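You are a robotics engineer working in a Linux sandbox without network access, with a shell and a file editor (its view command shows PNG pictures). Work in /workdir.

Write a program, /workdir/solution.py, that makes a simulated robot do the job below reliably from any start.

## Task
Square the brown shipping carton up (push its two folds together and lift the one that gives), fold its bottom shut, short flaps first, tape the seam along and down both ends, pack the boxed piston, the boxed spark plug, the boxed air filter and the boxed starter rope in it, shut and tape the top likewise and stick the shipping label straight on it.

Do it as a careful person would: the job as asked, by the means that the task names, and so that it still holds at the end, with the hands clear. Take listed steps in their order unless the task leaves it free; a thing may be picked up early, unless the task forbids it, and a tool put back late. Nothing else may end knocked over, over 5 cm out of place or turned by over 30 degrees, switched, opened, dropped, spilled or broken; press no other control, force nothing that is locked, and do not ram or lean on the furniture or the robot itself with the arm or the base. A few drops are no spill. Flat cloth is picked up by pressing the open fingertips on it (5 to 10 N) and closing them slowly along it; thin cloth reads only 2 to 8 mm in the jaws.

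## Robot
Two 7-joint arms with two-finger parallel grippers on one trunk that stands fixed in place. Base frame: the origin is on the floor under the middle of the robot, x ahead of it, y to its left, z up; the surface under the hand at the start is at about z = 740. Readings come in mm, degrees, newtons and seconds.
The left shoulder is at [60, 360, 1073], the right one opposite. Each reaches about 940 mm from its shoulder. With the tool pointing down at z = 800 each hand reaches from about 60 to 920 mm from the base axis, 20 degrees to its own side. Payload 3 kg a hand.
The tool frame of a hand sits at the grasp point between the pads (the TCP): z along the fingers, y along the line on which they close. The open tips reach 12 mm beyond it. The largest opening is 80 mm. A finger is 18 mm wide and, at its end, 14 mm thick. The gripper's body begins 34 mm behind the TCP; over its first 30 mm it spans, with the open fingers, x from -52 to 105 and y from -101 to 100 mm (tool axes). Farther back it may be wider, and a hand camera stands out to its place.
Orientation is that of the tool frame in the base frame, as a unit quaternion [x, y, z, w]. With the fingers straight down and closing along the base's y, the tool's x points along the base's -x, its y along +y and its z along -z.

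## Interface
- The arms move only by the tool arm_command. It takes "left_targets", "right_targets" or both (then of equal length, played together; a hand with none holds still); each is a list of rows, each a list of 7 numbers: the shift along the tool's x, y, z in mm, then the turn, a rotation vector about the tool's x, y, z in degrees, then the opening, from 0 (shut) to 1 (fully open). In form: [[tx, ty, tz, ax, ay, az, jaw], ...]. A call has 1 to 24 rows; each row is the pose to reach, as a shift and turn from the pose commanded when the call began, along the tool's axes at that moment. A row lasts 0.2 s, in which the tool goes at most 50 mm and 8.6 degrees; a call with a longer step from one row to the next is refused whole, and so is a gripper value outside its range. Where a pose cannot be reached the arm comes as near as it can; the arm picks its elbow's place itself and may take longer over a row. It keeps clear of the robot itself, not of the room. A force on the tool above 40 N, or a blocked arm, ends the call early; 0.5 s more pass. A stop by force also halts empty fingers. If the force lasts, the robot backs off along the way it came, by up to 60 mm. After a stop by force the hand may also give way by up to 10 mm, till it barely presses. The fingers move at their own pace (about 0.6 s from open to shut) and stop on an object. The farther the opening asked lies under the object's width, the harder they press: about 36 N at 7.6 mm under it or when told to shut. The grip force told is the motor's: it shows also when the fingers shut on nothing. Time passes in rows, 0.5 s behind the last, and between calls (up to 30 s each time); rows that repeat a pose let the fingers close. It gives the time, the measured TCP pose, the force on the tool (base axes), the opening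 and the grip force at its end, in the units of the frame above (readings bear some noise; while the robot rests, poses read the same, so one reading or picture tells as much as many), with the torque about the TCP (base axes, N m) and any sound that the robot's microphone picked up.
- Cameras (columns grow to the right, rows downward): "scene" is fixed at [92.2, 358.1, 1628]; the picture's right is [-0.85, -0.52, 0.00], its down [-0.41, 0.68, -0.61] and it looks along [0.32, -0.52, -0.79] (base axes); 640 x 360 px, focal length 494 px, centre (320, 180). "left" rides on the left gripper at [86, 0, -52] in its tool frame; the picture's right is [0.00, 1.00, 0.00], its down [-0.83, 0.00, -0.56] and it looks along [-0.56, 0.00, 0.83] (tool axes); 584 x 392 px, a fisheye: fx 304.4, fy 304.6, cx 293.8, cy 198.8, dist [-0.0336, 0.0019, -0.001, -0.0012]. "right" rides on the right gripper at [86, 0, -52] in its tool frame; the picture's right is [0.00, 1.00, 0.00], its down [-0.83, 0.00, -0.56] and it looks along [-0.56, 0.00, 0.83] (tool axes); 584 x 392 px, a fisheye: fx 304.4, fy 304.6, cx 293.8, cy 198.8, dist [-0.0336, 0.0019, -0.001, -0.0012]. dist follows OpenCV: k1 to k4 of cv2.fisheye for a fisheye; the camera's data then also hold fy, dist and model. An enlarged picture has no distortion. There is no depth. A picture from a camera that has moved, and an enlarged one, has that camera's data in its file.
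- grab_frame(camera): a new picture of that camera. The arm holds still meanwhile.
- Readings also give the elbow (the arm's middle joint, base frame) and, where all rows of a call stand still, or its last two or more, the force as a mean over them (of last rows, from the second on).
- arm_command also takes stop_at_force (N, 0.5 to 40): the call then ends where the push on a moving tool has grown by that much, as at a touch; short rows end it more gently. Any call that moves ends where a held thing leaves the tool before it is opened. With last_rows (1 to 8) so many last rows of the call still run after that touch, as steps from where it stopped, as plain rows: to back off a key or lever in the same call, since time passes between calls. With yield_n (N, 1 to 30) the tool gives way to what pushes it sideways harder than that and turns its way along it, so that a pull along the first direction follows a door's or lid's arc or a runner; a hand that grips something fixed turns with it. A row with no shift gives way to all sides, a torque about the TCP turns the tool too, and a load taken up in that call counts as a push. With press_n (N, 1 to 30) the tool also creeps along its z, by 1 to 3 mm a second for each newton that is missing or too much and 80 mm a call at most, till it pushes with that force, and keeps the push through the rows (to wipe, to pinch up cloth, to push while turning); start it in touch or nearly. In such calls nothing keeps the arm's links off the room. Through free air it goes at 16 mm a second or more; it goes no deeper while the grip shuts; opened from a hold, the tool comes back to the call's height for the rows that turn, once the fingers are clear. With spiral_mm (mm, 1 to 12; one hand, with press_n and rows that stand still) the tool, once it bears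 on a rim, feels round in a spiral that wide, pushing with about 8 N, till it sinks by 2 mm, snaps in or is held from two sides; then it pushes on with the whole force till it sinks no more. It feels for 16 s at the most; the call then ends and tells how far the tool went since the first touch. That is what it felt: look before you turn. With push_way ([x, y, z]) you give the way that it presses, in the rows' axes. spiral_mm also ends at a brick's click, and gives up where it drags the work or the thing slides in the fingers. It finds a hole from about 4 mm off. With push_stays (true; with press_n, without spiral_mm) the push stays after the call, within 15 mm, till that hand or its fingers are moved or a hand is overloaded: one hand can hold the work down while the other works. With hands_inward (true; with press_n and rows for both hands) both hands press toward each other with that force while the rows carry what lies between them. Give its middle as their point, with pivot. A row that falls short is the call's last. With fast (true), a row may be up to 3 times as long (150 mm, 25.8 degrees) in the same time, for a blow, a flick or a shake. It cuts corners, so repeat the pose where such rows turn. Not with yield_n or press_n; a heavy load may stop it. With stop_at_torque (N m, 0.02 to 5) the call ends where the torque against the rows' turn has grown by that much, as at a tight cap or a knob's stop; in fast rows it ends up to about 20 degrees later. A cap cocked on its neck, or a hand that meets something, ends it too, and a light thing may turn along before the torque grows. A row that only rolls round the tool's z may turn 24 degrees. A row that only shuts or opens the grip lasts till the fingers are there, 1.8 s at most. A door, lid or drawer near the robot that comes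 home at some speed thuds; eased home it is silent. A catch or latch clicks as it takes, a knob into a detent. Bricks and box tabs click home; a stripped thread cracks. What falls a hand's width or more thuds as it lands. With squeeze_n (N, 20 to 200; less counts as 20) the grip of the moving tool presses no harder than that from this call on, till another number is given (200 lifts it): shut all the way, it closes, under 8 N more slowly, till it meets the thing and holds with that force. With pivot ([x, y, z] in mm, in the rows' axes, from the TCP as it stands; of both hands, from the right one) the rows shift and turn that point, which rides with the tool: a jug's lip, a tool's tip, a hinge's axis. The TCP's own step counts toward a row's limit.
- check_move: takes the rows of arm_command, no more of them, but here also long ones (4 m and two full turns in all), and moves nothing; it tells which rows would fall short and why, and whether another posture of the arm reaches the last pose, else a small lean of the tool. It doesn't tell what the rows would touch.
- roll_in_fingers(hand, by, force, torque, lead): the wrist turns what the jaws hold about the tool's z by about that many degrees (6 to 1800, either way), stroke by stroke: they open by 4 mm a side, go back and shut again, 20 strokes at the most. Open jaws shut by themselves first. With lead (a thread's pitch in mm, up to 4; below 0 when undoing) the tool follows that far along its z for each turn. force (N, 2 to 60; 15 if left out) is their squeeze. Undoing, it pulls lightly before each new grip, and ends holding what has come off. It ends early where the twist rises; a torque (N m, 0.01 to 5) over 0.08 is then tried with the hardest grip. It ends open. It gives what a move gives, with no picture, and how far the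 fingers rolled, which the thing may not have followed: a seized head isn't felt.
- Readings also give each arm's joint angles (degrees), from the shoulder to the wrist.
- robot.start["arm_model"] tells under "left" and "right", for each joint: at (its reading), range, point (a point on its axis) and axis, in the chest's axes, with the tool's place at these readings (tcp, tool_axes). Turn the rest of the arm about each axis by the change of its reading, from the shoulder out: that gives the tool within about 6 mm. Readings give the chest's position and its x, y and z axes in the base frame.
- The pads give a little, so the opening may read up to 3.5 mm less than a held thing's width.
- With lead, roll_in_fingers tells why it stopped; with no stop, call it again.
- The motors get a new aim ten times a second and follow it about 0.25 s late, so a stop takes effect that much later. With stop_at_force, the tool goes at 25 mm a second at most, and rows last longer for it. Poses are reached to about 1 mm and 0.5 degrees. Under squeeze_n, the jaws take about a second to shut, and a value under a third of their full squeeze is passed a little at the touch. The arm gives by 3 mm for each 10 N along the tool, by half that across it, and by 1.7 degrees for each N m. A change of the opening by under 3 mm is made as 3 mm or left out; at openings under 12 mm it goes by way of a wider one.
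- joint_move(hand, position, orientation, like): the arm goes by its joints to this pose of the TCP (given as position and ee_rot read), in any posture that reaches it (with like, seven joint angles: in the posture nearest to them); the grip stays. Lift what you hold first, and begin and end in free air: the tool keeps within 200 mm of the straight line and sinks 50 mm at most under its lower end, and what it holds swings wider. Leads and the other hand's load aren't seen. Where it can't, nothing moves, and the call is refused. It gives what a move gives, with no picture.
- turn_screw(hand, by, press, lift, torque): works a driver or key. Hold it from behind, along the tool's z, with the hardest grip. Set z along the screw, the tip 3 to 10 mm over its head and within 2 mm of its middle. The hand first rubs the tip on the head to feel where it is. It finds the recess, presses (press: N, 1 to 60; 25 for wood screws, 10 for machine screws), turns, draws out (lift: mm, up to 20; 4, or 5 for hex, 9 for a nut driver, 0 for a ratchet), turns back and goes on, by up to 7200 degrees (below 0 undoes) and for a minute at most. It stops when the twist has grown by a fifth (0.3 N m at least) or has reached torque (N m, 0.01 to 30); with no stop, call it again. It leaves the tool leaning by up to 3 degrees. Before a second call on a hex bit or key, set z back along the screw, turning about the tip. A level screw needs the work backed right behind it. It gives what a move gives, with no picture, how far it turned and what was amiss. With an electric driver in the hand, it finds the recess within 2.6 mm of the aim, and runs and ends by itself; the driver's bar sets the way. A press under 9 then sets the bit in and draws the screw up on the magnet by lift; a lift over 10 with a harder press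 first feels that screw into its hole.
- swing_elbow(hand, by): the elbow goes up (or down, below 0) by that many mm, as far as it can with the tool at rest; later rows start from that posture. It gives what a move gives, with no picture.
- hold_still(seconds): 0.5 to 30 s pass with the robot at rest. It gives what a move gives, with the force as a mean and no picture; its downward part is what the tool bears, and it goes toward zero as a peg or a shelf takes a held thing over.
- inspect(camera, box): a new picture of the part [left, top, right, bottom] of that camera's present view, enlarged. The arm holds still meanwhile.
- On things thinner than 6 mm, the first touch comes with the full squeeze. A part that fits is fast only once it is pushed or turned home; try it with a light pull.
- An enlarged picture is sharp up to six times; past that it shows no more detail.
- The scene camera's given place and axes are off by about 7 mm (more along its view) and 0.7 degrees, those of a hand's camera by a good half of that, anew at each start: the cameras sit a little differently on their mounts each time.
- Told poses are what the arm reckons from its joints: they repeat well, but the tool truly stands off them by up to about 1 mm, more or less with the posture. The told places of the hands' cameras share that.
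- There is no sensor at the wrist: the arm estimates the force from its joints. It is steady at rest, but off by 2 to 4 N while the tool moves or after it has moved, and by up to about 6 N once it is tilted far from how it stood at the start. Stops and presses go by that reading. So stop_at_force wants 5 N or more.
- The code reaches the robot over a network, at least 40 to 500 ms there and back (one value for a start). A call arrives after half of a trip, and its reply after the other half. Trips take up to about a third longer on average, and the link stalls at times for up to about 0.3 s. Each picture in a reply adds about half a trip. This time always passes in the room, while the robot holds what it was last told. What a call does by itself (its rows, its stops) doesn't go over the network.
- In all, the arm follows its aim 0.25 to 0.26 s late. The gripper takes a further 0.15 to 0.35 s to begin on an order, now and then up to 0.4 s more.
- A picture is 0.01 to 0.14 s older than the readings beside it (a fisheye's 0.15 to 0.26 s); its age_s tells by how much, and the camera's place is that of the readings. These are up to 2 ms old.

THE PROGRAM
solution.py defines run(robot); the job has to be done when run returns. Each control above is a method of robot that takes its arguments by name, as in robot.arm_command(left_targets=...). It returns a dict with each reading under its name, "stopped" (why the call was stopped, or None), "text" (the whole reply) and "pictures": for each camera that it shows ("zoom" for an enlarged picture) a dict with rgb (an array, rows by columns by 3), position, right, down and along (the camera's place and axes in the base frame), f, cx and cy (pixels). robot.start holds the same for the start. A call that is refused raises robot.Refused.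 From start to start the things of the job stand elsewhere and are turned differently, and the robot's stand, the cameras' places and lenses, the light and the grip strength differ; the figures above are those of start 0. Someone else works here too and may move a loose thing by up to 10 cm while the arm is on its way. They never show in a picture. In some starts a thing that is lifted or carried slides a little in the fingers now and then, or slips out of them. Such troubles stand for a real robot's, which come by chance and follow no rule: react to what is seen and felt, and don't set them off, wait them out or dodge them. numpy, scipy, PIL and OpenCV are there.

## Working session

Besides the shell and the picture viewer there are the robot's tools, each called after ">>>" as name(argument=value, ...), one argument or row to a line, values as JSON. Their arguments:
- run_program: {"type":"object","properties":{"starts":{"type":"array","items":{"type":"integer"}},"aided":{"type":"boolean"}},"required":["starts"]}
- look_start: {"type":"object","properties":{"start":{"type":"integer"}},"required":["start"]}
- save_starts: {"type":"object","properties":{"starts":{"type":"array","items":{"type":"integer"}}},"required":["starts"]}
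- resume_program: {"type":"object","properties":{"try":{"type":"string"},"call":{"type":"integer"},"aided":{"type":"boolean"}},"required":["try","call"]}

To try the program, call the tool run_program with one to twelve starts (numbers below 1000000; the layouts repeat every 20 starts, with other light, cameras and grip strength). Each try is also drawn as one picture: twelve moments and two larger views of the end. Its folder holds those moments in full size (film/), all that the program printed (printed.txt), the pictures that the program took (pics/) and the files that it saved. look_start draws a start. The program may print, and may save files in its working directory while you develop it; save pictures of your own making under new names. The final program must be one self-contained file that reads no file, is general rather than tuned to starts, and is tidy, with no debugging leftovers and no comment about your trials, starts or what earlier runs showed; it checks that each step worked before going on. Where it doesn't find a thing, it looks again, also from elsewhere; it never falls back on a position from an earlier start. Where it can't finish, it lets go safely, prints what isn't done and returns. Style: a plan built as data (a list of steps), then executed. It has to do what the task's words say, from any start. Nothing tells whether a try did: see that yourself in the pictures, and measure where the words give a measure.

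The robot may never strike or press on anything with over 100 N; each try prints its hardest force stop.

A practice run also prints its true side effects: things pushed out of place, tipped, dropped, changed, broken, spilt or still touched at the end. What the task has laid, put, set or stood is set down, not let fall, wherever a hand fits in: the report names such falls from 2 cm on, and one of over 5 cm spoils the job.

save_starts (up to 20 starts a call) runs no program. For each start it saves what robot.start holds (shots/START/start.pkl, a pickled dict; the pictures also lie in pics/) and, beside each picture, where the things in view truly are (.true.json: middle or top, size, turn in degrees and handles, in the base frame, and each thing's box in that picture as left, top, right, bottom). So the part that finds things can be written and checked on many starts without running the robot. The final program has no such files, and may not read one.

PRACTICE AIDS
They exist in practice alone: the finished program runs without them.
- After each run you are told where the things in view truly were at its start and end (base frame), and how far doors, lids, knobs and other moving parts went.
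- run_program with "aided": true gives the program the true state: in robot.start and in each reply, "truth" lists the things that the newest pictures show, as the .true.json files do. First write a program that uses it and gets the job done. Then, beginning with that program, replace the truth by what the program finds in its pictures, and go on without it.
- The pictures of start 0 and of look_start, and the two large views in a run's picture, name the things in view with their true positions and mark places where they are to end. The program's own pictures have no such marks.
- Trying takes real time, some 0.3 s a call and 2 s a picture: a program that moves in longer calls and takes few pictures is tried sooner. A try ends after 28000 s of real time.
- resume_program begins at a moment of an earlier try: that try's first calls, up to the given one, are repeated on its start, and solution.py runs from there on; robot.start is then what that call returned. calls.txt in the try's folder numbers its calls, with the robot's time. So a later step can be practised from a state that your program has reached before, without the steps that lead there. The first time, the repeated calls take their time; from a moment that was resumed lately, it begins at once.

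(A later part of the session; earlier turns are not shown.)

>>> run_program(
  starts=[218,219,202,207],
  aided=true,
)

```text
start 218: the program ran to its end; ended at 634 s after 284 calls; force stops 0; side effects: none; picture: runs/058_start218/film.png
truly, at the start (base frame, mm): brown shipping carton middle [547.0, -132.0, 742.0], turned -78.0 degrees; boxed piston middle [510.0, 48.0, 768.0], turned 49.0 degrees; brown shipping carton inside top [504.0, -141.0, 828.0], turned -78.0 degrees; boxed spark plug middle [432.0, 210.0, 753.0], turned 66.0 degrees; boxed air filter middle [686.0, 247.0, 757.0], turned 5.0 degrees; boxed starter rope middle [636.0, 109.0, 755.0], turned -129.0 degrees; shipping label middle [752.0, 130.0, 815.0], turned -95.0 degrees; brown shipping carton back wall middle [582.0, -298.0, 752.0], turned to 178.0 degrees (shut 90.0, open 0.0); brown shipping carton back bottom flap middle [491.0, -317.0, 752.0], turned to 0.0 degrees (shut 90.0, open 0.0); brown shipping carton back top flap middle [674.0, -278.0, 752.0], turned to 0.0 degrees (shut 90.0, open 0.0); label feeder middle [778.0, 127.0, 777.0], turned -95.0 degrees; red tape gun middle [594.0, -506.0, 769.0], turned 2.0 degrees; brown shipping carton front bottom flap middle [455.0, -151.0, 742.0], turned to 0.0 degrees (shut 90.0, open 0.0); brown shipping carton left wall middle [540.0, -97.0, 749.0], turned to 2.0 degrees (shut 90.0, open 0.0); brown shipping carton front top flap middle [639.0, -112.0, 742.0], turned to 0.0 degrees (shut 90.0, open 0.0); brown shipping carton left bottom flap middle [452.0, -116.0, 749.0], turned to 0.0 degrees (shut 90.0, open 0.0)
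truly, at the end (base frame, mm): brown shipping carton middle [478.0, -166.0, 742.0], turned -122.0 degrees; boxed piston middle [517.0, 67.0, 768.0], turned 73.0 degrees; boxed spark plug middle [432.0, 210.0, 753.0], turned 66.0 degrees; boxed air filter middle [686.0, 247.0, 757.0], turned 5.0 degrees; boxed starter rope middle [636.0, 109.0, 755.0], turned -129.0 degrees; shipping label middle [752.0, 130.0, 815.0], turned -95.0 degrees; brown shipping carton back top flap middle [558.0, -216.0, 915.0], turned to 1.0 degrees (shut 90.0, open 0.0); brown shipping carton back wall middle [478.0, -166.0, 915.0], turned to 90.1 degrees (shut 90.0, open 0.0); brown shipping carton back bottom flap middle [412.0, -125.0, 882.0], turned to 51.1 degrees (shut 90.0, open 0.0); brown shipping carton right top flap middle [490.0, -316.0, 828.0], turned to 1.5 degrees (shut 90.0, open 0.0); brown shipping carton right wall middle [414.0, -270.0, 829.0], turned to 89.9 degrees (shut 90.0, open 0.0); brown shipping carton right bottom flap middle [395.0, -207.0, 829.0], turned to 87.4 degrees (shut 90.0, open 0.0); brown shipping carton left bottom flap middle [479.0, -74.0, 829.0], turned to 87.4 degrees (shut 90.0, open 0.0); brown shipping carton left top flap middle [618.0, -112.0, 829.0], turned to 1.5 degrees (shut 90.0, open 0.0)
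truly, parts that move: brown shipping carton back wall turns from 90 (shut) to 0 (open) degrees: 178 at the start, 45 to 178 on the way, 90.1 at the end; brown shipping carton back bottom flap turns from 90 (shut) to 0 (open) degrees: 0 at the start, -1.3 to 90.3 on the way, 51.1 at the end; brown shipping carton back top flap turns from 90 (shut) to 0 (open) degrees: 0 at the start, -3.3 to 6.7 on the way, 1 at the end; brown shipping carton front bottom flap turns from 90 (shut) to 0 (open) degrees: 0 at the start, -1.5 to 90.3 on the way, 51 at the end; brown shipping carton left wall turns from 90 (shut) to 0 (open) degrees: 2 at the start, 2 to 135 on the way, 89.9 at the end; brown shipping carton front top flap turns from 90 (shut) to 0 (open) degrees: 0 at the start, -2.7 to 4.6 on the way, 1.1 at the end; brown shipping carton left bottom flap turns from 90 (shut) to 0 (open) degrees: 0 at the start, -0.2 to 152.2 on the way, 87.4 at the end; brown shipping carton left top flap turns from 90 (shut) to 0 (open) degrees: 0 at the start, -0.3 to 2.2 on the way, 1.5 at the end
Trying to turn the carton upright: the carton is not to be seen.
Trying to turn the carton upright: the carton is not to be seen.
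Trying to turn the carton upright: the carton is not to be seen.
GAVE UP turn the carton upright

start 219: the program ran to its end; ended at 540 s after 250 calls; force stops 0; side effects: parcel gun on the floor; picture: runs/058_start219/film.png
truly, at the start (base frame, mm): brown shipping carton middle [625.0, -93.0, 742.0], turned -107.0 degrees; boxed piston middle [496.0, 128.0, 768.0], turned 58.0 degrees; brown shipping carton inside top [582.0, -80.0, 828.0], turned -107.0 degrees; boxed spark plug middle [448.0, 313.0, 753.0], turned -64.0 degrees; boxed air filter middle [547.0, 308.0, 757.0], turned 109.0 degrees; boxed starter rope middle [579.0, 135.0, 755.0], turned -175.0 degrees; shipping label middle [676.0, 148.0, 815.0], turned -105.0 degrees; carton leaflet middle [869.0, -179.0, 873.0], turned -100.0 degrees; brown shipping carton front top flap middle [715.0, -120.0, 742.0], turned to 0.0 degrees (shut 90.0, open 0.0); brown shipping carton left top flap middle [721.0, -85.0, 749.0], turned to 0.0 degrees (shut 90.0, open 0.0); brown shipping carton left wall middle [635.0, -59.0, 749.0], turned to 2.0 degrees (shut 90.0, open 0.0); brown shipping carton back top flap middle [666.0, -282.0, 752.0], turned to 0.0 degrees (shut 90.0, open 0.0); brown shipping carton back wall middle [576.0, -256.0, 752.0], turned to 178.0 degrees (shut 90.0, open 0.0); brown shipping carton right top flap middle [652.0, -315.0, 745.0], turned to -0.0 degrees (shut 90.0, open 0.0); brown shipping carton right wall middle [566.0, -289.0, 745.0], turned to 2.0 degrees (shut 90.0, open 0.0); brown shipping carton left bottom flap middle [549.0, -33.0, 749.0], turned to 0.0 degrees (shut 90.0, open 0.0)
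truly, at the end (base frame, mm): brown shipping carton middle [528.0, -195.0, 886.0], turned -121.0 degrees; boxed piston middle [496.0, 128.0, 768.0], turned 58.0 degrees; boxed spark plug middle [448.0, 313.0, 753.0], turned -64.0 degrees; boxed air filter middle [547.0, 308.0, 757.0], turned 109.0 degrees; boxed starter rope middle [579.0, 135.0, 755.0], turned -175.0 degrees; shipping label middle [676.0, 148.0, 815.0], turned -105.0 degrees; brown shipping carton front top flap middle [479.0, -166.0, 961.0], turned to 1.1 degrees (shut 90.0, open 0.0); brown shipping carton right top flap middle [359.0, -237.0, 906.0], turned to 0.0 degrees (shut 90.0, open 0.0); brown shipping carton left top flap middle [485.0, -28.0, 906.0], turned to -0.0 degrees (shut 90.0, open 0.0); brown shipping carton right wall middle [405.0, -265.0, 834.0], turned to 89.5 degrees (shut 90.0, open 0.0); brown shipping carton back top flap middle [361.0, -96.0, 858.0], turned to 1.0 degrees (shut 90.0, open 0.0); brown shipping carton front bottom flap middle [545.0, -205.0, 804.0], turned to 52.1 degrees (shut 90.0, open 0.0); brown shipping carton right bottom flap middle [452.0, -242.0, 796.0], turned to 87.9 degrees (shut 90.0, open 0.0); brown shipping carton left wall middle [531.0, -56.0, 834.0], turned to 89.5 degrees (shut 90.0, open 0.0); brown shipping carton left bottom flap middle [534.0, -108.0, 796.0], turned to 87.8 degrees (shut 90.0, open 0.0); brown shipping carton back wall middle [408.0, -125.0, 782.0], turned to 90.5 degrees (shut 90.0, open 0.0)
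truly, parts that move: brown shipping carton front top flap turns from 90 (shut) to 0 (open) degrees: 0 at the start, -2.8 to 3.5 on the way, 1.1 at the end; brown shipping carton left top flap turns from 90 (shut) to 0 (open) degrees: 0 at the start, 0 to 0 on the way, -0 at the end; brown shipping carton left wall turns from 90 (shut) to 0 (open) degrees: 2 at the start, 2 to 135 on the way, 89.5 at the end; brown shipping carton back top flap turns from 90 (shut) to 0 (open) degrees: 0 at the start, -2.7 to 6.1 on the way, 1 at the end; brown shipping carton back wall turns from 90 (shut) to 0 (open) degrees: 178 at the start, 45 to 178 on the way, 90.5 at the end; brown shipping carton right top flap turns from 90 (shut) to 0 (open) degrees: -0 at the start, -0 to -0 on the way, 0 at the end; brown shipping carton right wall turns from 90 (shut) to 0 (open) degrees: 2 at the start, 2 to 135 on the way, 89.5 at the end; brown shipping carton left bottom flap turns from 90 (shut) to 0 (open) degrees: 0 at the start, -0.3 to 153.8 on the way, 87.8 at the end
Trying to tape the bottom: the roller does not meet the carton.
The left hand is hindered: out of reach.
The right hand cannot put down what it holds: the right arm finds no way there.
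Trying to turn the carton upright: the carton is not to be seen.
Trying to turn the carton upright: the right arm has no posture for this.
Trying to turn the carton upright: the carton is not to be seen.
Trying to turn the carton upright: the right arm has no posture for this.
Trying to turn the carton upright: the carton is not to be seen.
GAVE UP turn the carton upright

start 202: the program ran to its end; ended at 567 s after 263 calls; force stops 0; side effects: none; picture: runs/058_start202/film.png
truly, at the start (base frame, mm): brown shipping carton middle [400.0, -113.0, 742.0], turned -81.0 degrees; boxed piston middle [337.0, 72.0, 768.0], turned -147.0 degrees; brown shipping carton inside top [356.0, -120.0, 828.0], turned -81.0 degrees; boxed spark plug middle [286.0, 224.0, 753.0], turned -74.0 degrees; boxed air filter middle [413.0, 319.0, 757.0], turned -176.0 degrees; boxed starter rope middle [450.0, 114.0, 755.0], turned 18.0 degrees; shipping label middle [567.0, 167.0, 815.0], turned -97.0 degrees; carton leaflet middle [759.0, -203.0, 873.0], turned -102.0 degrees; brown shipping carton back top flap middle [519.0, -266.0, 752.0], turned to 0.0 degrees (shut 90.0, open 0.0); brown shipping carton back wall middle [426.0, -280.0, 752.0], turned to 178.0 degrees (shut 90.0, open 0.0); brown shipping carton front top flap middle [492.0, -98.0, 742.0], turned to 0.0 degrees (shut 90.0, open 0.0); label feeder middle [593.0, 164.0, 777.0], turned -97.0 degrees; brown shipping carton left top flap middle [483.0, -64.0, 749.0], turned to 0.0 degrees (shut 90.0, open 0.0); brown shipping carton left wall middle [394.0, -78.0, 749.0], turned to 2.0 degrees (shut 90.0, open 0.0); brown shipping carton back bottom flap middle [334.0, -295.0, 752.0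], turned to 0.0 degrees (shut 90.0, open 0.0); red tape gun middle [444.0, -506.0, 769.0], turned 2.0 degrees
truly, at the end (base frame, mm): brown shipping carton middle [452.0, -200.0, 892.0], turned -111.0 degrees; boxed piston middle [337.0, 72.0, 768.0], turned -147.0 degrees; brown shipping carton inside top [416.0, -187.0, 802.0], turned -111.0 degrees; boxed spark plug middle [286.0, 224.0, 753.0], turned -74.0 degrees; boxed air filter middle [413.0, 319.0, 757.0], turned -176.0 degrees; boxed starter rope middle [450.0, 114.0, 755.0], turned 18.0 degrees; shipping label middle [567.0, 167.0, 815.0], turned -97.0 degrees; brown shipping carton front top flap middle [395.0, -179.0, 964.0], turned to 0.8 degrees (shut 90.0, open 0.0); brown shipping carton right top flap middle [292.0, -270.0, 905.0], turned to 0.0 degrees (shut 90.0, open 0.0); brown shipping carton left top flap middle [380.0, -42.0, 905.0], turned to 0.0 degrees (shut 90.0, open 0.0); brown shipping carton right wall middle [345.0, -290.0, 836.0], turned to 89.6 degrees (shut 90.0, open 0.0); brown shipping carton front bottom flap middle [476.0, -210.0, 810.0], turned to 48.4 degrees (shut 90.0, open 0.0); brown shipping carton left wall middle [433.0, -63.0, 836.0], turned to 89.6 degrees (shut 90.0, open 0.0); brown shipping carton back top flap middle [271.0, -132.0, 853.0], turned to 0.6 degrees (shut 90.0, open 0.0); brown shipping carton right bottom flap middle [390.0, -261.0, 799.0], turned to 87.6 degrees (shut 90.0, open 0.0); label feeder middle [593.0, 164.0, 777.0], turned -97.0 degrees
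truly, parts that move: brown shipping carton back top flap turns from 90 (shut) to 0 (open) degrees: 0 at the start, -3.6 to 6.7 on the way, 0.6 at the end; brown shipping carton back wall turns from 90 (shut) to 0 (open) degrees: 178 at the start, 45 to 178 on the way, 90.4 at the end; brown shipping carton front top flap turns from 90 (shut) to 0 (open) degrees: 0 at the start, -2.2 to 4.8 on the way, 0.8 at the end; brown shipping carton left top flap turns from 90 (shut) to 0 (open) degrees: 0 at the start, 0 to 0 on the way, 0 at the end; brown shipping carton left wall turns from 90 (shut) to 0 (open) degrees: 2 at the start, 2 to 135 on the way, 89.6 at the end; brown shipping carton back bottom flap turns from 90 (shut) to 0 (open) degrees: 0 at the start, -1.4 to 90 on the way, 48.6 at the end; brown shipping carton right top flap turns from 90 (shut) to 0 (open) degrees: -0 at the start, -0 to -0 on the way, 0 at the end; brown shipping carton right wall turns from 90 (shut) to 0 (open) degrees: 2 at the start, 2 to 90 on the way, 89.6 at the end
Trying to tape the bottom: the roller does not meet the carton.
The left hand is hindered: out of reach.
Trying to turn the carton upright: the carton is not to be seen.
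Trying to turn the carton upright: the right arm has no posture for this.
Trying to turn the carton upright: the carton is not to be seen.
Trying to turn the carton upright: the right arm has no posture for this.
Trying to turn the carton upright: the carton is not to be seen.
GAVE UP turn the carton upright

start 207: the program ran to its end; ended at 499 s after 236 calls; force stops 0; side effects: none; picture: runs/058_start207/film.png
truly, at the start (base frame, mm): brown shipping carton middle [630.0, -45.0, 742.0], turned -90.0 degrees; boxed piston middle [482.0, 267.0, 768.0], turned -86.0 degrees; brown shipping carton inside top [585.0, -45.0, 828.0], turned -90.0 degrees; boxed spark plug middle [600.0, 364.0, 753.0], turned -82.0 degrees; boxed air filter middle [566.0, 221.0, 757.0], turned -174.0 degrees; boxed starter rope middle [736.0, 314.0, 755.0], turned 76.0 degrees; shipping label middle [770.0, 200.0, 815.0], turned -90.0 degrees; brown shipping carton back wall middle [630.0, -215.0, 752.0], turned to 178.0 degrees (shut 90.0, open 0.0); brown shipping carton back top flap middle [724.0, -215.0, 752.0], turned to 0.0 degrees (shut 90.0, open 0.0); brown shipping carton back bottom flap middle [536.0, -215.0, 752.0], turned to 0.0 degrees (shut 90.0, open 0.0); brown shipping carton front top flap middle [724.0, -45.0, 742.0], turned to 0.0 degrees (shut 90.0, open 0.0); brown shipping carton left wall middle [630.0, -10.0, 749.0], turned to 2.0 degrees (shut 90.0, open 0.0); brown shipping carton left top flap middle [720.0, -10.0, 749.0], turned to 0.0 degrees (shut 90.0, open 0.0); brown shipping carton front bottom flap middle [536.0, -45.0, 742.0], turned to 0.0 degrees (shut 90.0, open 0.0); brown shipping carton left bottom flap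 middle [540.0, -10.0, 749.0], turned to 0.0 degrees (shut 90.0, open 0.0); red tape gun middle [644.0, -456.0, 769.0], turned 2.0 degrees
truly, at the end (base frame, mm): brown shipping carton middle [495.0, -154.0, 742.0], turned -124.0 degrees; boxed piston middle [482.0, 267.0, 768.0], turned -86.0 degrees; boxed spark plug middle [600.0, 364.0, 753.0], turned -82.0 degrees; boxed air filter middle [566.0, 221.0, 757.0], turned -174.0 degrees; boxed starter rope middle [736.0, 314.0, 755.0], turned 76.0 degrees; shipping label middle [770.0, 200.0, 815.0], turned -90.0 degrees; brown shipping carton back top flap middle [572.0, -207.0, 915.0], turned to 1.1 degrees (shut 90.0, open 0.0); brown shipping carton back wall middle [494.0, -155.0, 915.0], turned to 90.6 degrees (shut 90.0, open 0.0); brown shipping carton back bottom flap middle [428.0, -111.0, 884.0], turned to 46.9 degrees (shut 90.0, open 0.0); brown shipping carton right top flap middle [503.0, -305.0, 828.0], turned to 1.5 degrees (shut 90.0, open 0.0); brown shipping carton right wall middle [427.0, -256.0, 829.0], turned to 89.4 degrees (shut 90.0, open 0.0); brown shipping carton right bottom flap middle [411.0, -193.0, 829.0], turned to 87.5 degrees (shut 90.0, open 0.0)
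truly, parts that move: brown shipping carton back wall turns from 90 (shut) to 0 (open) degrees: 178 at the start, 45 to 178 on the way, 90.6 at the end; brown shipping carton back top flap turns from 90 (shut) to 0 (open) degrees: 0 at the start, -3.4 to 5.1 on the way, 1.1 at the end; brown shipping carton back bottom flap turns from 90 (shut) to 0 (open) degrees: 0 at the start, -1.5 to 90 on the way, 46.9 at the end; brown shipping carton front top flap turns from 90 (shut) to 0 (open) degrees: 0 at the start, -1.9 to 3.7 on the way, 1.2 at the end; brown shipping carton left wall turns from 90 (shut) to 0 (open) degrees: 2 at the start, 2 to 135 on the way, 89.4 at the end; brown shipping carton left top flap turns from 90 (shut) to 0 (open) degrees: 0 at the start, 0 to 4.1 on the way, 1.5 at the end; brown shipping carton front bottom flap turns from 90 (shut) to 0 (open) degrees: 0 at the start, -1.5 to 90 on the way, 47.1 at the end; brown shipping carton left bottom flap turns from 90 (shut) to 0 (open) degrees: 0 at the start, -0.2 to 155.1 on the way, 87.5 at the end
Trying to tape the bottom: the tape gun is no longer where it was.
Trying to turn the carton upright: the carton is not to be seen.
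Trying to turn the carton upright: the carton is not to be seen.
Trying to turn the carton upright: the carton is not to be seen.
GAVE UP turn the carton upright
```

```bash
cd /workdir; for r in 218 219 202 207; do echo "#### $r"; grep -v '^  \. ' runs/058_start$r/log.txt | grep -v '   jm' | cut -c1-170 | awk '/== 7 /{p=1} p' | head -32; done
```

```text
#### 218
== 7 tape the bottom [301s] #133 real 301
   v17 gun .75,1.00 [ 557.6 -524.3] 1.8 err [ 0.1 -0.1] -0.2 0s
   v18 gun .71,1.00 [ 555.2 -529.8] 1.3 err [-2.4 -5.6] -0.7 0s
   MOVED red tape gun [ 594. -506.  769.] [593.0, -505.0, 1209.0] 2.0 0
   gun in hand (array([36. , 18.4, -0.2]), 2.0, 0)
   MOVED red tape gun [ 593. -505. 1209.] [594.0, 13.0, 1012.0] 155.0 95
   gun in hand (array([35.3, 17.5, -3.7]), 155.0, 95)
   > #171 heard: rip
   > #179 heard: rip
   > #184 heard: snap
   MOVED red tape gun [ 594.   13. 1012.] [415.0, -371.0, 1136.0] 69.0 91
   gun in hand (array([39.8, 16.4, -3.7]), 69.0, 91)
   MOVED red tape gun [ 415. -371. 1136.] [597.0, -506.0, 769.0] 2.0 0
   v21 shut_carton .18,1.00 [ 513.2 -175.1] 245.3 err [0.7 0.9] 0.3 skew 0 [ 80. 104.  45.  43.] |  -115 90 bb=48 fb=53 lb=88 lw=91 rb=88 rw=91 0s
   taped {1: 0.68, -1: 0.8, 0: 0.05}
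== 8 turn the carton upright [459s] #207 real 495
   v22 carton .10,.97 NONE  0s
   v22 carton .13,.94 NONE  0s
   v23 carton .14,.75 NONE  0s
   v23 carton .08,.99 NONE  1s
   v24 carton .15,.87 NONE  0s
   v24 carton .11,.98 NONE  1s
   @ ['check_standing', 'see_carton', 'find']
PRINT Trying to turn the carton upright: the carton is not to be seen.
   v25 shut_carton .17,.96 [ 546.3 -215.1] 237.0 err [-13.4   3.1] -0.0 skew -10 [] |  -123 53 bb=52 lw=89 rb=88 rw=89 1s
   v26 carton .06,1.00 NONE  0s
   v26 carton .06,1.00 NONE  0s
   v27 carton .17,.99 NONE  0s
   v27 carton .12,1.00 NONE  0s
   v28 carton .17,1.00 NONE  0s
   v28 carton .16,1.00 NONE  1s
   @ ['check_standing', 'see_carton', 'find']
#### 219
== 7 tape the bottom [308s] #133 real 304
   v17 gun .75,1.00 [ 555.3 -525.8] 1.2 err [-2.2 -1.6] -0.8 0s
   v18 gun .62,1.00 [ 561.5 -525.3] 0.7 err [ 4.  -1.1] -1.3 0s
   MOVED red tape gun [ 594. -506.  769.] [593.0, -508.0, 1210.0] 1.0 0
   gun in hand (array([38.5, 17.4, -0.1]), 1.0, 0)
   MOVED red tape gun [ 593. -508. 1210.] [598.0, -4.0, 1009.0] 175.0 90
   gun in hand (array([39. , 17.1, -0.7]), 175.0, 90)
   @ ['tape', 'g', 'roll_tape', 'bear']
PRINT Trying to tape the bottom: the roller does not meet the carton.
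   > #175 left hand out of reach, approached as far as the arm can: row 2 (row 2: the arm would meet the other arm; short by 14.0 mm and 0.0 degrees)
PRINT The left hand is hindered: out of reach.
   REFUSED joint_move it found no way there; nothing moved
   REFUSED joint_move it found no way there; nothing moved
PRINT The right hand cannot put down what it holds: the right arm finds no way there.
   > #179 heard: thud, thud, thud, thud
   v21 shut_carton .20,.99 [ 483.7 -169.3] 255.1 err [-2.3 -1.6] 0.1 skew -1 [80. 91. 45. 44.] |  -105 90 bb=53 fb=53 lb=89 lw=88 rb=89 rw=88 1s
   taped {1: 0.21, -1: 0.8, 0: 0.0}
== 8 turn the carton upright [411s] #188 real 423
   v22 carton .10,.66 NONE  0s
   v22 carton .11,.95 NONE  0s
   v23 carton .02,.82 NONE  0s
   v23 carton .09,.95 NONE  1s
   v24 carton .17,.87 NONE  0s
   v24 carton .11,.96 NONE  1s
   @ ['check_standing', 'see_carton', 'find']
PRINT Trying to turn the carton upright: the carton is not to be seen.
   v25 shut_carton .07,.86 NONE  1s
   v25 shut_carton .13,.93 NONE  1s
   v26 shut_carton .06,.83 NONE  1s
   v26 shut_carton .14,.91 NONE  1s
   v27 shut_carton .18,.87 [ 480.1 -166.2] 235.2  skew 5 [] |  -121 127 fb=52 rb=88 rw=90 0s
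   @ ['turn_upright', 'transport', 'approach', 'ready']
#### 202
== 7 tape the bottom [320s] #139 real 310
   v17 gun .73,1.00 [ 406.8 -525. ] 1.3 err [-0.7 -0.9] -0.7 0s
   v18 gun .70,1.00 [ 407.8 -520.6] 1.3 err [0.3 3.6] -0.7 0s
   MOVED red tape gun [ 444. -506.  769.] [445.0, -508.0, 1209.0] 1.0 3
   gun in hand (array([38.7, 16.5, -1.9]), 1.0, 3)
   REFUSED joint_move it found no way there; nothing moved
   MOVED red tape gun [ 445. -508. 1209.] [493.0, 2.0, 1009.0] 167.0 94
   gun in hand (array([38.5, 17.4, -1.5]), 167.0, 94)
   @ ['tape', 'g', 'roll_tape', 'bear']
PRINT Trying to tape the bottom: the roller does not meet the carton.
   > #183 left hand out of reach, approached as far as the arm can: row 4 (row 4: the arm would meet the other arm; short by 22.0 mm and 3.0 degrees)
PRINT The left hand is hindered: out of reach.
   REFUSED joint_move it found no way there; nothing moved
   MOVED red tape gun [ 493.    2. 1009.] [445.0, -509.0, 769.0] 1.0 0
   v21 shut_carton .05,.24 NONE  1s
   v21 shut_carton .21,.97 [ 304.6 -112.1] 283.4 err [ 0.6 -0.3] 0.4 skew -1 [80. 80. 46. 42.] |  -77 90 bb=44 fb=44 lb=87 lw=89 rb=87 rw=89 1s
   taped {1: 0.28, -1: 0.42, 0: 0.0}
== 8 turn the carton upright [448s] #202 real 461
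   v22 carton .07,.77 NONE  0s
   v22 carton .10,.97 NONE  0s
   v23 carton .09,.59 NONE  0s
   v23 carton .08,.97 NONE  1s
   v24 carton .14,.76 NONE  0s
   v24 carton .13,.94 NONE  1s
   @ ['check_standing', 'see_carton', 'find']
PRINT Trying to turn the carton upright: the carton is not to be seen.
   v25 shut_carton .09,.80 NONE  1s
   v25 shut_carton .12,.99 NONE  1s
   v26 shut_carton .14,.59 NONE  1s
   v26 shut_carton .11,.97 NONE  1s
   v27 shut_carton .18,.81 [ 416.8 -187.5] 246.2 err [ 27.8 -11. ] -2.8 skew 3 [] |  -111 130 fb=48 lw=90 rw=90 1s
   @ ['turn_upright', 'transport', 'approach', 'ready']
#### 207
== 7 tape the bottom [284s] #133 real 281
   v17 gun .74,1.00 [ 604.7 -476.2] 1.3 err [-2.8 -2. ] -0.7 0s
   v18 gun .43,1.00 NONE  0s
   @ ['tape', 'g', 'take_gun', 'grasp', 'require']
PRINT Trying to tape the bottom: the tape gun is no longer where it was.
   v21 shut_carton .18,1.00 [ 522.8 -178.2] 239.5 err [-3.2 -1.2] -0.5 skew -1 [ 80. 110.  46.  44.] |  -120 90 bb=44 fb=43 lb=88 lw=89 rb=88 rw=89 1s
   taped {1: 0.05, -1: 0.8, 0: 0.01}
== 8 turn the carton upright [324s] #155 real 317
   v22 carton .06,.78 NONE  0s
   v22 carton .11,.90 NONE  0s
   v23 carton .16,.81 NONE  0s
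   v23 carton .13,.92 NONE  1s
   v24 carton .18,.73 NONE  0s
   v24 carton .15,.95 NONE  1s
   @ ['check_standing', 'see_carton', 'find']
PRINT Trying to turn the carton upright: the carton is not to be seen.
   v25 shut_carton .13,.88 NONE  1s
   v25 shut_carton .13,.99 NONE  1s
   v26 shut_carton .19,.88 [ 563.2 -205.2] 242.5 err [-23.3  12.8] 6.5 skew 1 [] |  -124 50 bb=48 lb=88 lw=90 1s
   v27 carton .05,1.00 NONE  0s
   v27 carton .05,1.00 NONE  0s
   v28 carton .17,.97 NONE  0s
   v28 carton .10,.99 NONE  1s
   v29 carton .18,1.00 NONE  0s
   v29 carton .16,1.00 NONE  1s
   @ ['check_standing', 'see_carton', 'find']
PRINT Trying to turn the carton upright: the carton is not to be seen.
   v30 shut_carton .24,1.00 [ 497.1 -154.2] 237.3 err [-37.4  26.8] 0.3 skew -1 [] |  -123 180 bb=47 fb=47 lb=89 lw=88 rb=89 rw=88 1s
   v31 carton .04,1.00 NONE  0s
   v31 carton .04,1.00 NONE  0s
   v32 carton .10,.99 NONE  0s
   v32 carton .07,.99 NONE  1s
```

```bash
cd /workdir && grep -v '^  \. ' runs/058_start218/log.txt | grep -v '   jm' | cut -c1-170 | awk '/== 7 /{exit} 1'
```

```text
== 0 find the things [0s] #0 real 0
   v08 tube .34,1.00/.24,.91/.19,.76 [ 566.9 -215.4] 282.6  skew -88 [] |  -78 0  3s
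   v08 gun .74,1.00 [ 558.8 -523.2] 1.8 err [1.3 1. ] -0.2 0s
   v08 label .68,.99 [754.  128.8] 265.0 err [ 2.  -1.2] -0.0 0s
   v08 box piston .58,.98/.59,1.00 [507.9  45.6] -41.4 err [-2.1 -2.4] -0.4 1s
   v08 box spark plug .27,.72/.46,.83 [429.9 208.9] 64.8 err [-2.1 -1.1] -1.2 1s
   v08 box air filter .42,.87/.42,.93/.66,.95 [689.7 245.8] 3.5 err [ 3.7 -1.2] -1.5 2s
   v08 box starter rope .39,.88/.33,.57/.56,.86 [638.  104.4] -39.7 err [ 2.  -4.6] -0.7 1s
   v08 leaflet .64,.44 [ 876.  -353.4] 274.3  0s
== 1 square the carton up [45s] #26 real 65
   v09 tube .34,1.00/.22,.94/.15,.76 [ 566.9 -215.8] 282.8  skew -88 [] |  -78 0  2s
   MOVED boxed piston [510.  48. 768.] [517.0, 67.0, 768.0] 73.0 0
   v10 tube .33,1.00/.17,.90/.13,.78 [ 610.6 -186.8] 259.7  skew -88 [] |  -101 0  2s
   v11 tube .10,.89/.39,.76/.45,.96 [ 602.2 -245.8] 259.8 err [3.4 1.2] -0.2 skew -13 [] |  -100 0 lw=78 rw=78 2s
== 2 stand the carton bottom up [156s] #64 real 163
   v12 carton .35,.97 [ 519.3 -185.9] 238.8 err [2.  2.1] 0.8 skew -5 [] |  -122 90 lw=85 rw=85 0s
== 3 fold the first short bottom flap [191s] #78 real 191
   STOP #88 stopped in row 7 (right hand): the held thing left the tool; the commanded pose is now the measured one
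   v13 carton .22,.92/.31,1.00 [ 506.5 -182.1] 242.1 err [2.2 0.9] 1.1 skew -3 [109.] |  -119 90 lw=88 rb=104 rw=88 1s
== 4 fold the second short bottom flap [224s] #95 real 224
   v14 carton .25,.95/.34,1.00 [ 512.2 -179.3] 244.7 err [1.2 1.4] 0.7 skew -2 [ 95. 110.] |  -116 90 lb=97 lw=88 rb=85 rw=88 1s
== 5 fold the first long bottom flap [258s] #111 real 259
   v15 carton .24,.94/.30,1.00 [ 509.1 -177.1] 245.1 err [3.1 1.4] 0.1 skew -2 [ 88. 110.  43.] |  -115 90 fb=44 lb=89 lw=88 rb=87 1s
== 6 fold the second long bottom flap [280s] #122 real 280
   v16 carton .23,.95/.31,1.00 [ 509.3 -178.4] 245.0 err [0.8 2.6] -0.0 skew -2 [ 80. 104.  45.  43.] |  -115 90 bb=44 fb=44 lb=89 lw=88 rb=89 2s
```

```bash
cd /workdir && for r in 218 219 202; do echo "#### $r"; cut -c1-200 runs/058_start$r/log.txt | awk '/== 7 /{p=1} /== 8 /{exit} p' | awk '/hold_shut/{p=1} p' | head -42; done
```

```text
#### 218
  . #150 hold_shut+6 | r z1048 d[-0.8 -0.1  0.1] F[-0.7  2.2 -8.2] w21.8
  . #151 ready+23 | l z1089 d[-0.3 -0.8 -0.9] F[-0.5  1.8  0.2] w80.0 | r z1047 d[-0.4 -0.2 -0.1] F[-3.2  3.  -7.1] w21.8
  . #152 hold_shut+9 | l z1029 d[ 0.4 -0.4 -0.3] F[-1.6  1.5 -0.3] w80.0 | r z1047 d[-0.2 -0.3 -0.4] F[ 0.1  3.2 -7.8] w21.8
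  . #154 hold_shut+11 | l z950 d[ 0.4 -0.7  4.7] F[-1.  -0.6  6.7] w26.6 | r z1047 d[-0.4 -0.1 -0.3] F[ 0.   2.2 -8.8] w21.8
  . #155 hold_shut+12 | l z942 d[ 1.  -0.8 11. ] F[-1.1  0.7 16.6] w26.4 | r z1047 d[-0.6  0.  -0.2] F[ 0.   2.2 -8.9] w21.8
   MOVED red tape gun [ 593. -505. 1209.] [594.0, 13.0, 1012.0] 155.0 95
   gun in hand (array([35.3, 17.5, -3.7]), 155.0, 95)
  . #157 roll_tape+3 | l z942 d[ 1.1 -0.8 11. ] F[-0.8  0.9 16.7] w26.4 | r z1059 d[-0.8 -0.2 -0.2] F[-1.1  3.1 -7.5] w21.8
  . #158 bear+7 | l z942 d[ 1.1 -0.8 11. ] F[-1.1  0.4 16.7] w26.4 | r z1059 d[ 0.6  0.3 -0.3] F[-1.2  3.3 -6.4] w21.8
  . #159 bear+7 | l z942 d[ 1.1 -0.8 11. ] F[-1.1  0.4 16.7] w26.4 | r z1060 d[1.  0.4 0.3] F[-1.1  2.2 -7.1] w21.8
  . #160 bear+7 | l z942 d[ 1.1 -0.8 11. ] F[-1.1  0.7 17. ] w26.4 | r z1060 d[0.4 0.5 0.6] F[-0.9  3.3 -7.1] w21.8
  . #161 bear+7 | l z942 d[ 1.1 -0.8 11. ] F[-1.   0.6 16.9] w26.4 | r z1060 d[0.9 0.8 0.3] F[ 0.1  5.5 -5.9] w22.0
  . #162 roll_tape+7 | l z942 d[ 1.1 -0.9 11. ] F[-1.  -0.1 16.6] w26.4 | r z1115 d[ 0.7 -0.1  0.9] F[ 0.3  3.8 -5.1] w22.4
  . #163 roll_tape+8 | l z942 d[ 1.1 -0.9 11. ] F[-0.7  0.3 16.4] w26.4 | r z1119 d[0.8 0.7 2.5] F[ 0.8  4.1 -1.3] w22.4
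  . #164 bear+7 | l z942 d[ 1.1 -0.9 11. ] F[-0.9  0.6 16.8] w26.4 | r z1118 d[ 0.2 -0.3  1.8] F[-2.9  3.   1.6] w22.0
  . #165 roll_tape+10 | l z952 d[ 0.3 -0.6  0.3] F[1.5 2.  0.4] w30.2 | r z1118 d[ 0.3 -0.5  1.8] F[-2.2  4.   1.5] w21.8
  . #166 roll_tape+11 | l z942 d[ 1.4 -0.7 11. ] F[ 2.6  4.5 20.6] w30.2 | r z1118 d[ 0.3 -0.5  1.7] F[-1.7  3.5  1.3] w21.8
  . #168 roll_tape+12 | l z943 d[-0.5 -3.3 11.2] F[ 0.3 -0.5 18.1] w29.2 | r z1122 d[0.7 0.5 2.4] F[0.4 4.4 4.4] w25.6
  . #169 roll_tape+13 | l z943 d[-0.2 -3.3 11.3] F[-0.2 -0.2 19.1] w29.4 | r z1047 d[0.5 0.5 0.6] F[-3.   3.5 -3.4] w22.4
  . #170 roll_tape+14 | l z943 d[-0.2 -3.3 11.3] F[ 0.5 -1.3 18.2] w29.4 | r z1020 d[0.3 0.3 0.1] F[-2.5 -0.5 -5.2] w21.8
   > #171 heard: rip
  . #171 bear+7 | l z943 d[-0.1 -3.3 11.3] F[ 0.   0.1 19.2] w29.4 | r z1021 d[-0.4 -1.9  0.4] F[-5.6 -3.4 -5.4] w21.8
  . #172 bear+7 | l z943 d[-0.  -3.3 11.3] F[ 0.6 -0.9 18.6] w29.4 | r z1020 d[-0.  -1.6  0.1] F[-3.6 -0.5 -6.9] w22.0
  . #173 bear+7 | l z943 d[-0.  -3.3 11.3] F[ 0.3 -0.3 19. ] w29.4 | r z1021 d[-0.2 -1.7  0.4] F[-3.2 -2.7 -5.9] w22.0
  . #174 bear+7 | l z943 d[-0.1 -3.2 11.3] F[ 0.3 -0.2 18.7] w29.4 | r z1021 d[-0.2 -1.4  0.3] F[-3.6 -2.3 -7.6] w22.0
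  . #175 bear+7 | l z943 d[-0.1 -3.  11.3] F[ 0.5  1.1 18.5] w29.4 | r z1021 d[-0.6 -2.6  0.2] F[-5.3 -3.7 -5.6] w22.0
  . #176 bear+7 | l z943 d[-0.1 -3.  11.3] F[ 0.5  2.1 19. ] w29.4 | r z1021 d[-0.6 -2.5  0.3] F[-5.8 -4.5 -6. ] w22.0
  . #177 bear+7 | l z943 d[-0.  -3.  11.3] F[ 0.7  2.  19.1] w29.4 | r z1021 d[-0.4 -2.5  0.8] F[-4.6 -3.  -6. ] w22.2
  . #178 bear+7 | l z943 d[-0.  -3.  11.3] F[ 0.6  2.2 18.7] w29.4 | r z1021 d[-0.5 -2.7  0.7] F[-5.9 -4.3 -4.4] w22.4
   > #179 heard: rip
  . #179 bear+7 | l z942 d[ 0.1 -2.8 11.1] F[ 0.9  1.9 19.3] w29.4 | r z1006 d[-0.5 -2.5  0.8] F[-6.1 -2.6 -2.7] w22.4
  . #180 bear+7 | l z942 d[ 0.2 -2.9 11.1] F[ 1.2  1.9 19.1] w29.4 | r z1006 d[-0.2 -2.9  0.3] F[-6.5 -3.6 -1. ] w22.4
  . #181 roll_tape+19 | l z942 d[ 0.1 -2.8 11.1] F[ 1.4  2.2 19. ] w29.6 | r z992 d[-0.5 -2.4  0.5] F[-5.9 -5.7 -3. ] w22.4
  . #182 roll_tape+22 | l z942 d[ 0.2 -2.8 11.1] F[ 1.1  1.9 19.1] w29.6 | r z1021 d[-0.  -0.7 -0.1] F[-2.7  1.6 -7.1] w22.6
  . #183 roll_tape+22 | l z942 d[ 0.2 -2.8 11.1] F[ 1.2  1.5 19.1] w29.6 | r z1032 d[-0.2 -0.4  0.2] F[-4.7  0.7 -8. ] w22.6
   > #184 heard: snap
  . #184 roll_tape+22 | l z942 d[ 0.2 -2.8 11.1] F[ 1.   2.1 19.2] w29.6 | r z1037 d[-0.2 -0.9  0.1] F[-5.1 -0.8 -7.1] w22.6
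  . #185 roll_tape+25 | l z942 d[ 0.2 -2.8 11.1] F[ 1.3  2.  18.8] w29.6 | r z1038 d[ 0.3 -0.1  0.5] F[-1.6  2.8 -6.2] w22.6
  . #186 roll_tape+26 | l z942 d[ 0.2 -2.8 11.1] F[ 1.5  1.4 18.6] w29.6 | r z1165 d[-0.6 -0.2  0.6] F[ 0.4  1.6 -7.9] w22.4
   MOVED red tape gun [ 594.   13. 1012.] [415.0, -371.0, 1136.0] 69.0 91
   gun in hand (array([39.8, 16.4, -3.7]), 69.0, 91)
  . #188 withdraw+1 | r z1165 d[-0.4 -0.1  0.4] F[-1.   1.6 -7.4] w22.4
#### 219
  . #150 hold_shut+6 | r z1048 d[0.2 0.2 0.5] F[-1.5 -0.4 -3.7] w21.8
  . #151 ready+23 | l z1090 d[-1.5  0.6 -0. ] F[-1.3  1.1  0.9] w79.6 | r z1048 d[-0.1  0.2  0.2] F[-1.2 -1.1 -4.6] w21.8
  . #152 hold_shut+9 | l z1030 d[-2.5 -0.1  0.1] F[-1.1  1.5 -0.9] w79.6 | r z1048 d[-0.1  0.2  0.2] F[-0.7 -2.3 -7.1] w21.8
  . #154 hold_shut+11 | l z949 d[ 0.6 -0.2  3.9] F[-1.1  1.4  7.5] w26.4 | r z1048 d[-0.2  0.3  0.3] F[-0.7 -2.3 -7.4] w21.8
  . #155 hold_shut+12 | l z943 d[ 1.3 -0.2 11.6] F[-1.   3.5 20.5] w26.2 | r z1048 d[-0.6  0.2  0.5] F[-0.9 -2.3 -7.4] w21.8
   MOVED red tape gun [ 593. -508. 1210.] [598.0, -4.0, 1009.0] 175.0 90
   gun in hand (array([39. , 17.1, -0.7]), 175.0, 90)
  . #157 roll_tape+3 | l z943 d[ 0.4 -1.7 11.8] F[-0.9 -0.1 19.8] w26.2 | r z1060 d[-0.7  1.8  0.1] F[ 2.2  3.4 -4.5] w22.0
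  . #158 bear+7 | l z943 d[ 0.9 -1.2 11.6] F[-0.9  0.1 19.8] w26.2 | r z1060 d[-0.   1.   0.8] F[ 2.7  4.9 -3.4] w22.6
  . #159 bear+7 | l z943 d[ 0.9 -1.1 11.6] F[-0.9  0.1 19.9] w26.2 | r z1060 d[-0.   0.7  0.8] F[ 3.6  3.1 -3.4] w22.8
  . #160 bear+7 | l z943 d[ 0.8 -1.2 11.7] F[-0.7 -0.4 19.7] w26.2 | r z1060 d[-0.1  0.2  0.8] F[ 2.5  1.8 -4.6] w23.2
  . #161 bear+7 | l z943 d[ 0.8 -1.3 11.7] F[-0.9 -0.4 19.7] w26.2 | r z1061 d[0.  0.2 1.4] F[ 1.5  4.  -4.9] w23.4
  . #162 bear+7 | l z943 d[ 0.9 -1.1 11.6] F[-0.6  0.  19.8] w26.2 | r z1060 d[0.7 0.9 0.8] F[ 1.8  4.2 -4.8] w23.6
  . #163 bear+7 | l z943 d[ 0.8 -1.3 11.7] F[-0.8 -0.3 19.7] w26.2 | r z1061 d[0.2 1.1 1.5] F[ 1.2  3.  -5.8] w23.8
  . #164 bear+7 | l z943 d[ 0.8 -1.4 11.7] F[-0.7 -0.7 19.7] w26.2 | r z1061 d[0.5 0.5 1.5] F[ 0.7  4.7 -5.6] w24.0
  . #165 bear+7 | l z943 d[ 0.9 -1.1 11.6] F[-0.7 -0.2 19.8] w26.4 | r z1060 d[0.8 0.7 1. ] F[ 1.1  4.3 -4.9] w24.4
  . #166 bear+7 | l z943 d[ 0.7 -1.4 11.7] F[-0.8 -0.5 19.7] w26.4 | r z1061 d[0.4 0.5 1.6] F[ 0.6  3.8 -5.8] w24.6
  . #167 bear+7 | l z943 d[ 0.8 -1.2 11.6] F[-0.8 -0.3 19.6] w26.4 | r z1060 d[0.1 0.7 0.9] F[ 0.6  3.9 -6.9] w24.8
  . #168 bear+7 | l z943 d[ 0.7 -1.4 11.7] F[-0.7 -0.6 19.6] w26.4 | r z1061 d[0.3 0.7 1.4] F[ 0.9  3.5 -6.1] w25.0
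  . #169 bear+7 | l z943 d[ 0.7 -1.4 11.7] F[-0.6 -0.3 19.5] w26.4 | r z1061 d[0.6 0.2 1.4] F[ 0.2  4.9 -5.7] w25.2
   @ ['tape', 'g', 'roll_tape', 'bear']
PRINT Trying to tape the bottom: the roller does not meet the carton.
  . #170 let_go+11 | l z943 d[ 1.1 -0.7 11.6] F[-1.2  0.9 20. ] w26.4 | r z1069 d[ 0.5 -0.9 -0.1] F[ 1.6  0.4 -5.5] w23.6
  . #171 let_go+12 | l z943 d[ 1.  -0.8 11.6] F[-1.2  1.3 20.4] w26.4 | r z1090 d[ 0.8 -0.8  0.4] F[-0.1  1.  -6.3] w23.4
  . #172 withdraw+1 | l z943 d[ 1.2 -0.7 11.6] F[-1.2  1.2 20.8] w26.4 | r z1129 d[ 0.1 -2.  -0.6] F[-0.7 -1.4 -4.9] w21.8
  . #173 let_go+11 | l z944 d[ 0.5 -0.4  2.9] F[0.7 0.6 7.7] w46.4 | r z1130 d[ 0.3 -2.5  0.4] F[-1.  -1.7 -3.9] w21.8
  . #174 let_go+12 | l z999 d[-0.1 -0.4 -0.7] F[-1.7  1.1  0.8] w47.0 | r z1130 d[ 0.6 -2.6  0.3] F[-0.9 -1.6 -3.5] w21.8
   > #175 left hand out of reach, approached as far as the arm can: row 2 (row 2: the arm would meet the other arm; short by 14.0 mm and 0.0 degrees)
  . #175 withdraw+1 | l z1026 d[0. 0. 0.] F[-0.5  1.4  0.7] w47.0 | r z1130 d[ 0.4 -2.5  0.3] F[-1.4 -1.1 -4. ] w21.8
PRINT The left hand is hindered: out of reach.
   REFUSED joint_move it found no way there; nothing moved
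   jm right [-23. -28.  -1. 138.   0.  69. -24.]
   REFUSED joint_move it found no way there; nothing moved
PRINT The right hand cannot put down what it holds: the right arm finds no way there.
   > #179 heard: thud, thud, thud, thud
  . #179 ready+23 | l z1026 d[0.  0.  0.3] F[-0.9  1.   1.1] w47.0 | r z1096 d[-0.3 -0.4  0.3] F[-0.9 -1.6 -0.9] w79.6
  . #182 ready+23 | l z1085 d[-0.1 -0.4 -1.9] F[-2.5  0.8 -0.5] w80.0 | r z1096 d[-0.6 -0.4  0.5] F[ 0.1  0.1 -1.6] w79.6
  . #185 ready+23 | r z1096 d[-0.2 -0.1  0.4] F[-0.9 -1.  -0.8] w79.6
   v21 shut_carton .20,.99 [ 483.7 -169.3] 255.1 err [-2.3 -1.6] 0.1 skew -1 [80. 91. 45. 44.] |  -105 90 bb=53 fb=53 lb=89 lw=88 rb=89 rw=88 1s
   taped {1: 0.21, -1: 0.8, 0: 0.0}
#### 202
  . #158 hold_shut+6 | r z1047 d[-0.2  0.  -0.5] F[ 0.7  2.8 -3.1] w21.8
  . #159 ready+23 | l z1090 d[1.7 2.  1. ] F[ 0.2 -0.2 -0.2] w80.0 | r z1047 d[-0.2 -0.3 -0.1] F[ 0.1  4.  -4. ] w21.8
  . #160 hold_shut+9 | l z1030 d[3.  3.8 0.6] F[-1.5 -0.5 -0.9] w80.0 | r z1048 d[-0.5 -0.4  0. ] F[-0.5  4.6 -4.8] w21.8
  . #162 hold_shut+11 | l z947 d[-0.7 -0.2  1.6] F[-1.   0.7  3.6] w27.0 | r z1048 d[-0.3 -0.3  0. ] F[-0.1  5.2 -5.1] w21.8
  . #163 hold_shut+12 | l z934 d[-1.6 -0.2  2.5] F[-0.8 -1.5  5.2] w27.0 | r z1048 d[-0.3 -0.3  0. ] F[-0.2  5.3 -5.2] w21.8
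   MOVED red tape gun [ 445. -508. 1209.] [493.0, 2.0, 1009.0] 167.0 94
   gun in hand (array([38.5, 17.4, -1.5]), 167.0, 94)
  . #165 roll_tape+3 | l z934 d[-1.3 -0.1  2.4] F[-0.5 -0.9  4.9] w27.0 | r z1060 d[0.3 0.1 0.2] F[ 0.3  3.9 -4.9] w21.8
  . #166 bear+7 | l z934 d[-1.3 -0.1  2.3] F[-0.7 -1.1  5. ] w27.0 | r z1059 d[-0.6 -0.3 -0.1] F[ 0.6  3.7 -5.2] w21.8
  . #167 bear+7 | l z934 d[-1.3 -0.   2.4] F[-0.7 -0.8  5. ] w27.0 | r z1059 d[-0.8 -0.3 -0.2] F[-0.1  2.4 -5.3] w21.8
  . #168 bear+7 | l z934 d[-1.3 -0.   2.4] F[-0.7 -0.7  5.1] w27.0 | r z1059 d[-0.6  0.1 -0.5] F[ 0.1  3.6 -4.6] w21.8
  . #169 bear+7 | l z934 d[-1.3 -0.   2.3] F[-0.5 -1.   4.8] w27.0 | r z1059 d[-0.9 -0.1 -0.3] F[ 0.3  4.8 -4. ] w21.8
  . #170 bear+7 | l z934 d[-1.3 -0.   2.3] F[-0.9 -1.   5.1] w27.0 | r z1060 d[-0.1  0.1  0.2] F[ 0.7  4.6 -3.9] w21.8
  . #171 bear+7 | l z934 d[-1.3 -0.   2.3] F[-1.  -1.   5.1] w27.0 | r z1060 d[-0.7  0.3  0.2] F[ 1.2  4.4 -4.6] w21.8
  . #172 bear+7 | l z934 d[-1.3 -0.   2.3] F[-1.  -0.9  5.1] w27.0 | r z1059 d[-0.2  0.1 -0.2] F[ 0.3  3.1 -4. ] w21.8
  . #173 bear+7 | l z934 d[-1.3 -0.   2.3] F[-0.8 -1.3  5.1] w27.0 | r z1059 d[-0.1 -0.4 -0.1] F[ 0.6  3.1 -4.1] w21.8
  . #174 bear+7 | l z934 d[-1.2 -0.   2.2] F[-0.7 -1.   4.8] w27.0 | r z1060 d[-0.3 -0.3  0.1] F[ 0.6  3.6 -3.5] w21.8
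  . #175 bear+7 | l z934 d[-1.2 -0.   2.3] F[-0.9 -0.6  4.9] w27.0 | r z1059 d[-0.8 -0.1 -0.5] F[ 0.5  4.1 -5.1] w21.8
  . #176 bear+7 | l z934 d[-1.2 -0.   2.3] F[-1.2 -1.1  4.7] w27.0 | r z1059 d[-0.1  0.1 -0.4] F[ 0.   3.8 -4.5] w21.8
  . #177 bear+7 | l z934 d[-1.2 -0.   2.2] F[-1.  -0.9  4.8] w27.0 | r z1060 d[-0.2  0.3  0.2] F[ 0.4  5.5 -4.5] w21.8
   @ ['tape', 'g', 'roll_tape', 'bear']
PRINT Trying to tape the bottom: the roller does not meet the carton.
  . #178 let_go+11 | l z934 d[-1.2 -0.   2.2] F[-0.8 -1.7  4.4] w27.0 | r z1069 d[-0.5 -0.4 -0.1] F[ 0.4  2.3 -3.3] w21.8
  . #179 let_go+12 | l z934 d[-1.2 -0.   2.2] F[-1.2 -1.1  5. ] w27.0 | r z1090 d[-0.7 -0.2  0. ] F[ 0.3  4.3 -2.7] w21.8
  . #180 withdraw+1 | l z933 d[-1.1  0.2  2. ] F[-1.3  0.4  5.3] w27.0 | r z1129 d[-0.  -1.1 -0.7] F[ 0.3  0.2 -4.7] w22.0
  . #181 let_go+11 | l z942 d[-1.1  0.2  0.8] F[ 0.9 -0.5  3. ] w47.1 | r z1129 d[-0.7 -0.9 -0.9] F[ 0.1  0.5 -4.9] w21.8
  . #182 let_go+12 | l z1000 d[-0.1 -0.2  0.5] F[-1.4  0.7 -2.5] w47.1 | r z1129 d[-0.8 -0.9 -0.7] F[ 0.5 -0.5 -4.4] w21.8
   > #183 left hand out of reach, approached as far as the arm can: row 4 (row 4: the arm would meet the other arm; short by 22.0 mm and 3.0 degrees)
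  . #183 withdraw+1 | l z1062 d[0. 0. 0.] F[-0.5 -1.6 -0.7] w47.1 | r z1129 d[-0.9 -0.7 -0.7] F[-1.1 -1.6 -4.6] w21.8
PRINT The left hand is hindered: out of reach.
   REFUSED joint_move it found no way there; nothing moved
   jm right [-12. -29. -10. 138.  -4.  69. -20.]
   jm right [  40.  -77.  -51.  150.  -56.   75. -164.]
  . #187 put_back+4 | l z1063 d[-0.3  0.   0.2] F[-0.7 -0.9 -0.3] w47.1 | r z804 d[-0.2  0.3  0.1] F[-0.1  0.4 -3.7] w22.0
  . #188 put_back+5 | l z1063 d[-0.3 -0.2  0.1] F[-0.5 -0.3 -0.6] w47.1 | r z770 d[0. 0. 0.] F[-0.3 -0.9 -2.1] w22.0
  . #189 put_back+6 | l z1063 d[-0.2 -0.1  0.1] F[-0.4 -0.3 -0.7] w47.1 | r z770 d[0.2 0.1 0.2] F[-0.8 -1.  -0.8] w46.0
  . #190 put_back+8 | l z1063 d[-0.1 -0.2  0.1] F[-0.1 -0.2 -0.9] w47.1 | r z810 d[ 0.2 -0.3 -0.4] F[-0.7 -1.1 -0.1] w46.0
  . #191 lift+1 | l z1062 d[-0.2 -0.2  0. ] F[ 1.  -0.9 -0.5] w47.1
  . #193 ready+23 | l z1063 d[-0.3 -0.1  0.2] F[ 0.6 -0.4 -1.5] w47.1 | r z1094 d[ 3.5  0.2 -0.2] F[ 0.7  2.4 -0.7] w80.0
   MOVED red tape gun [ 493.    2. 1009.] [445.0, -509.0, 769.0] 1.0 0
  . #196 ready+23 | l z1084 d[-0.2 -0.9  0. ] F[-6.2  3.2 -0.2] w80.0 | r z1095 d[3.4 0.7 0.2] F[-0.7  3.4 -0.8] w80.0
  . #199 ready+23 | r z1095 d[3.3 0.6 0.3] F[-0.9  2.1  0.7] w80.0
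```

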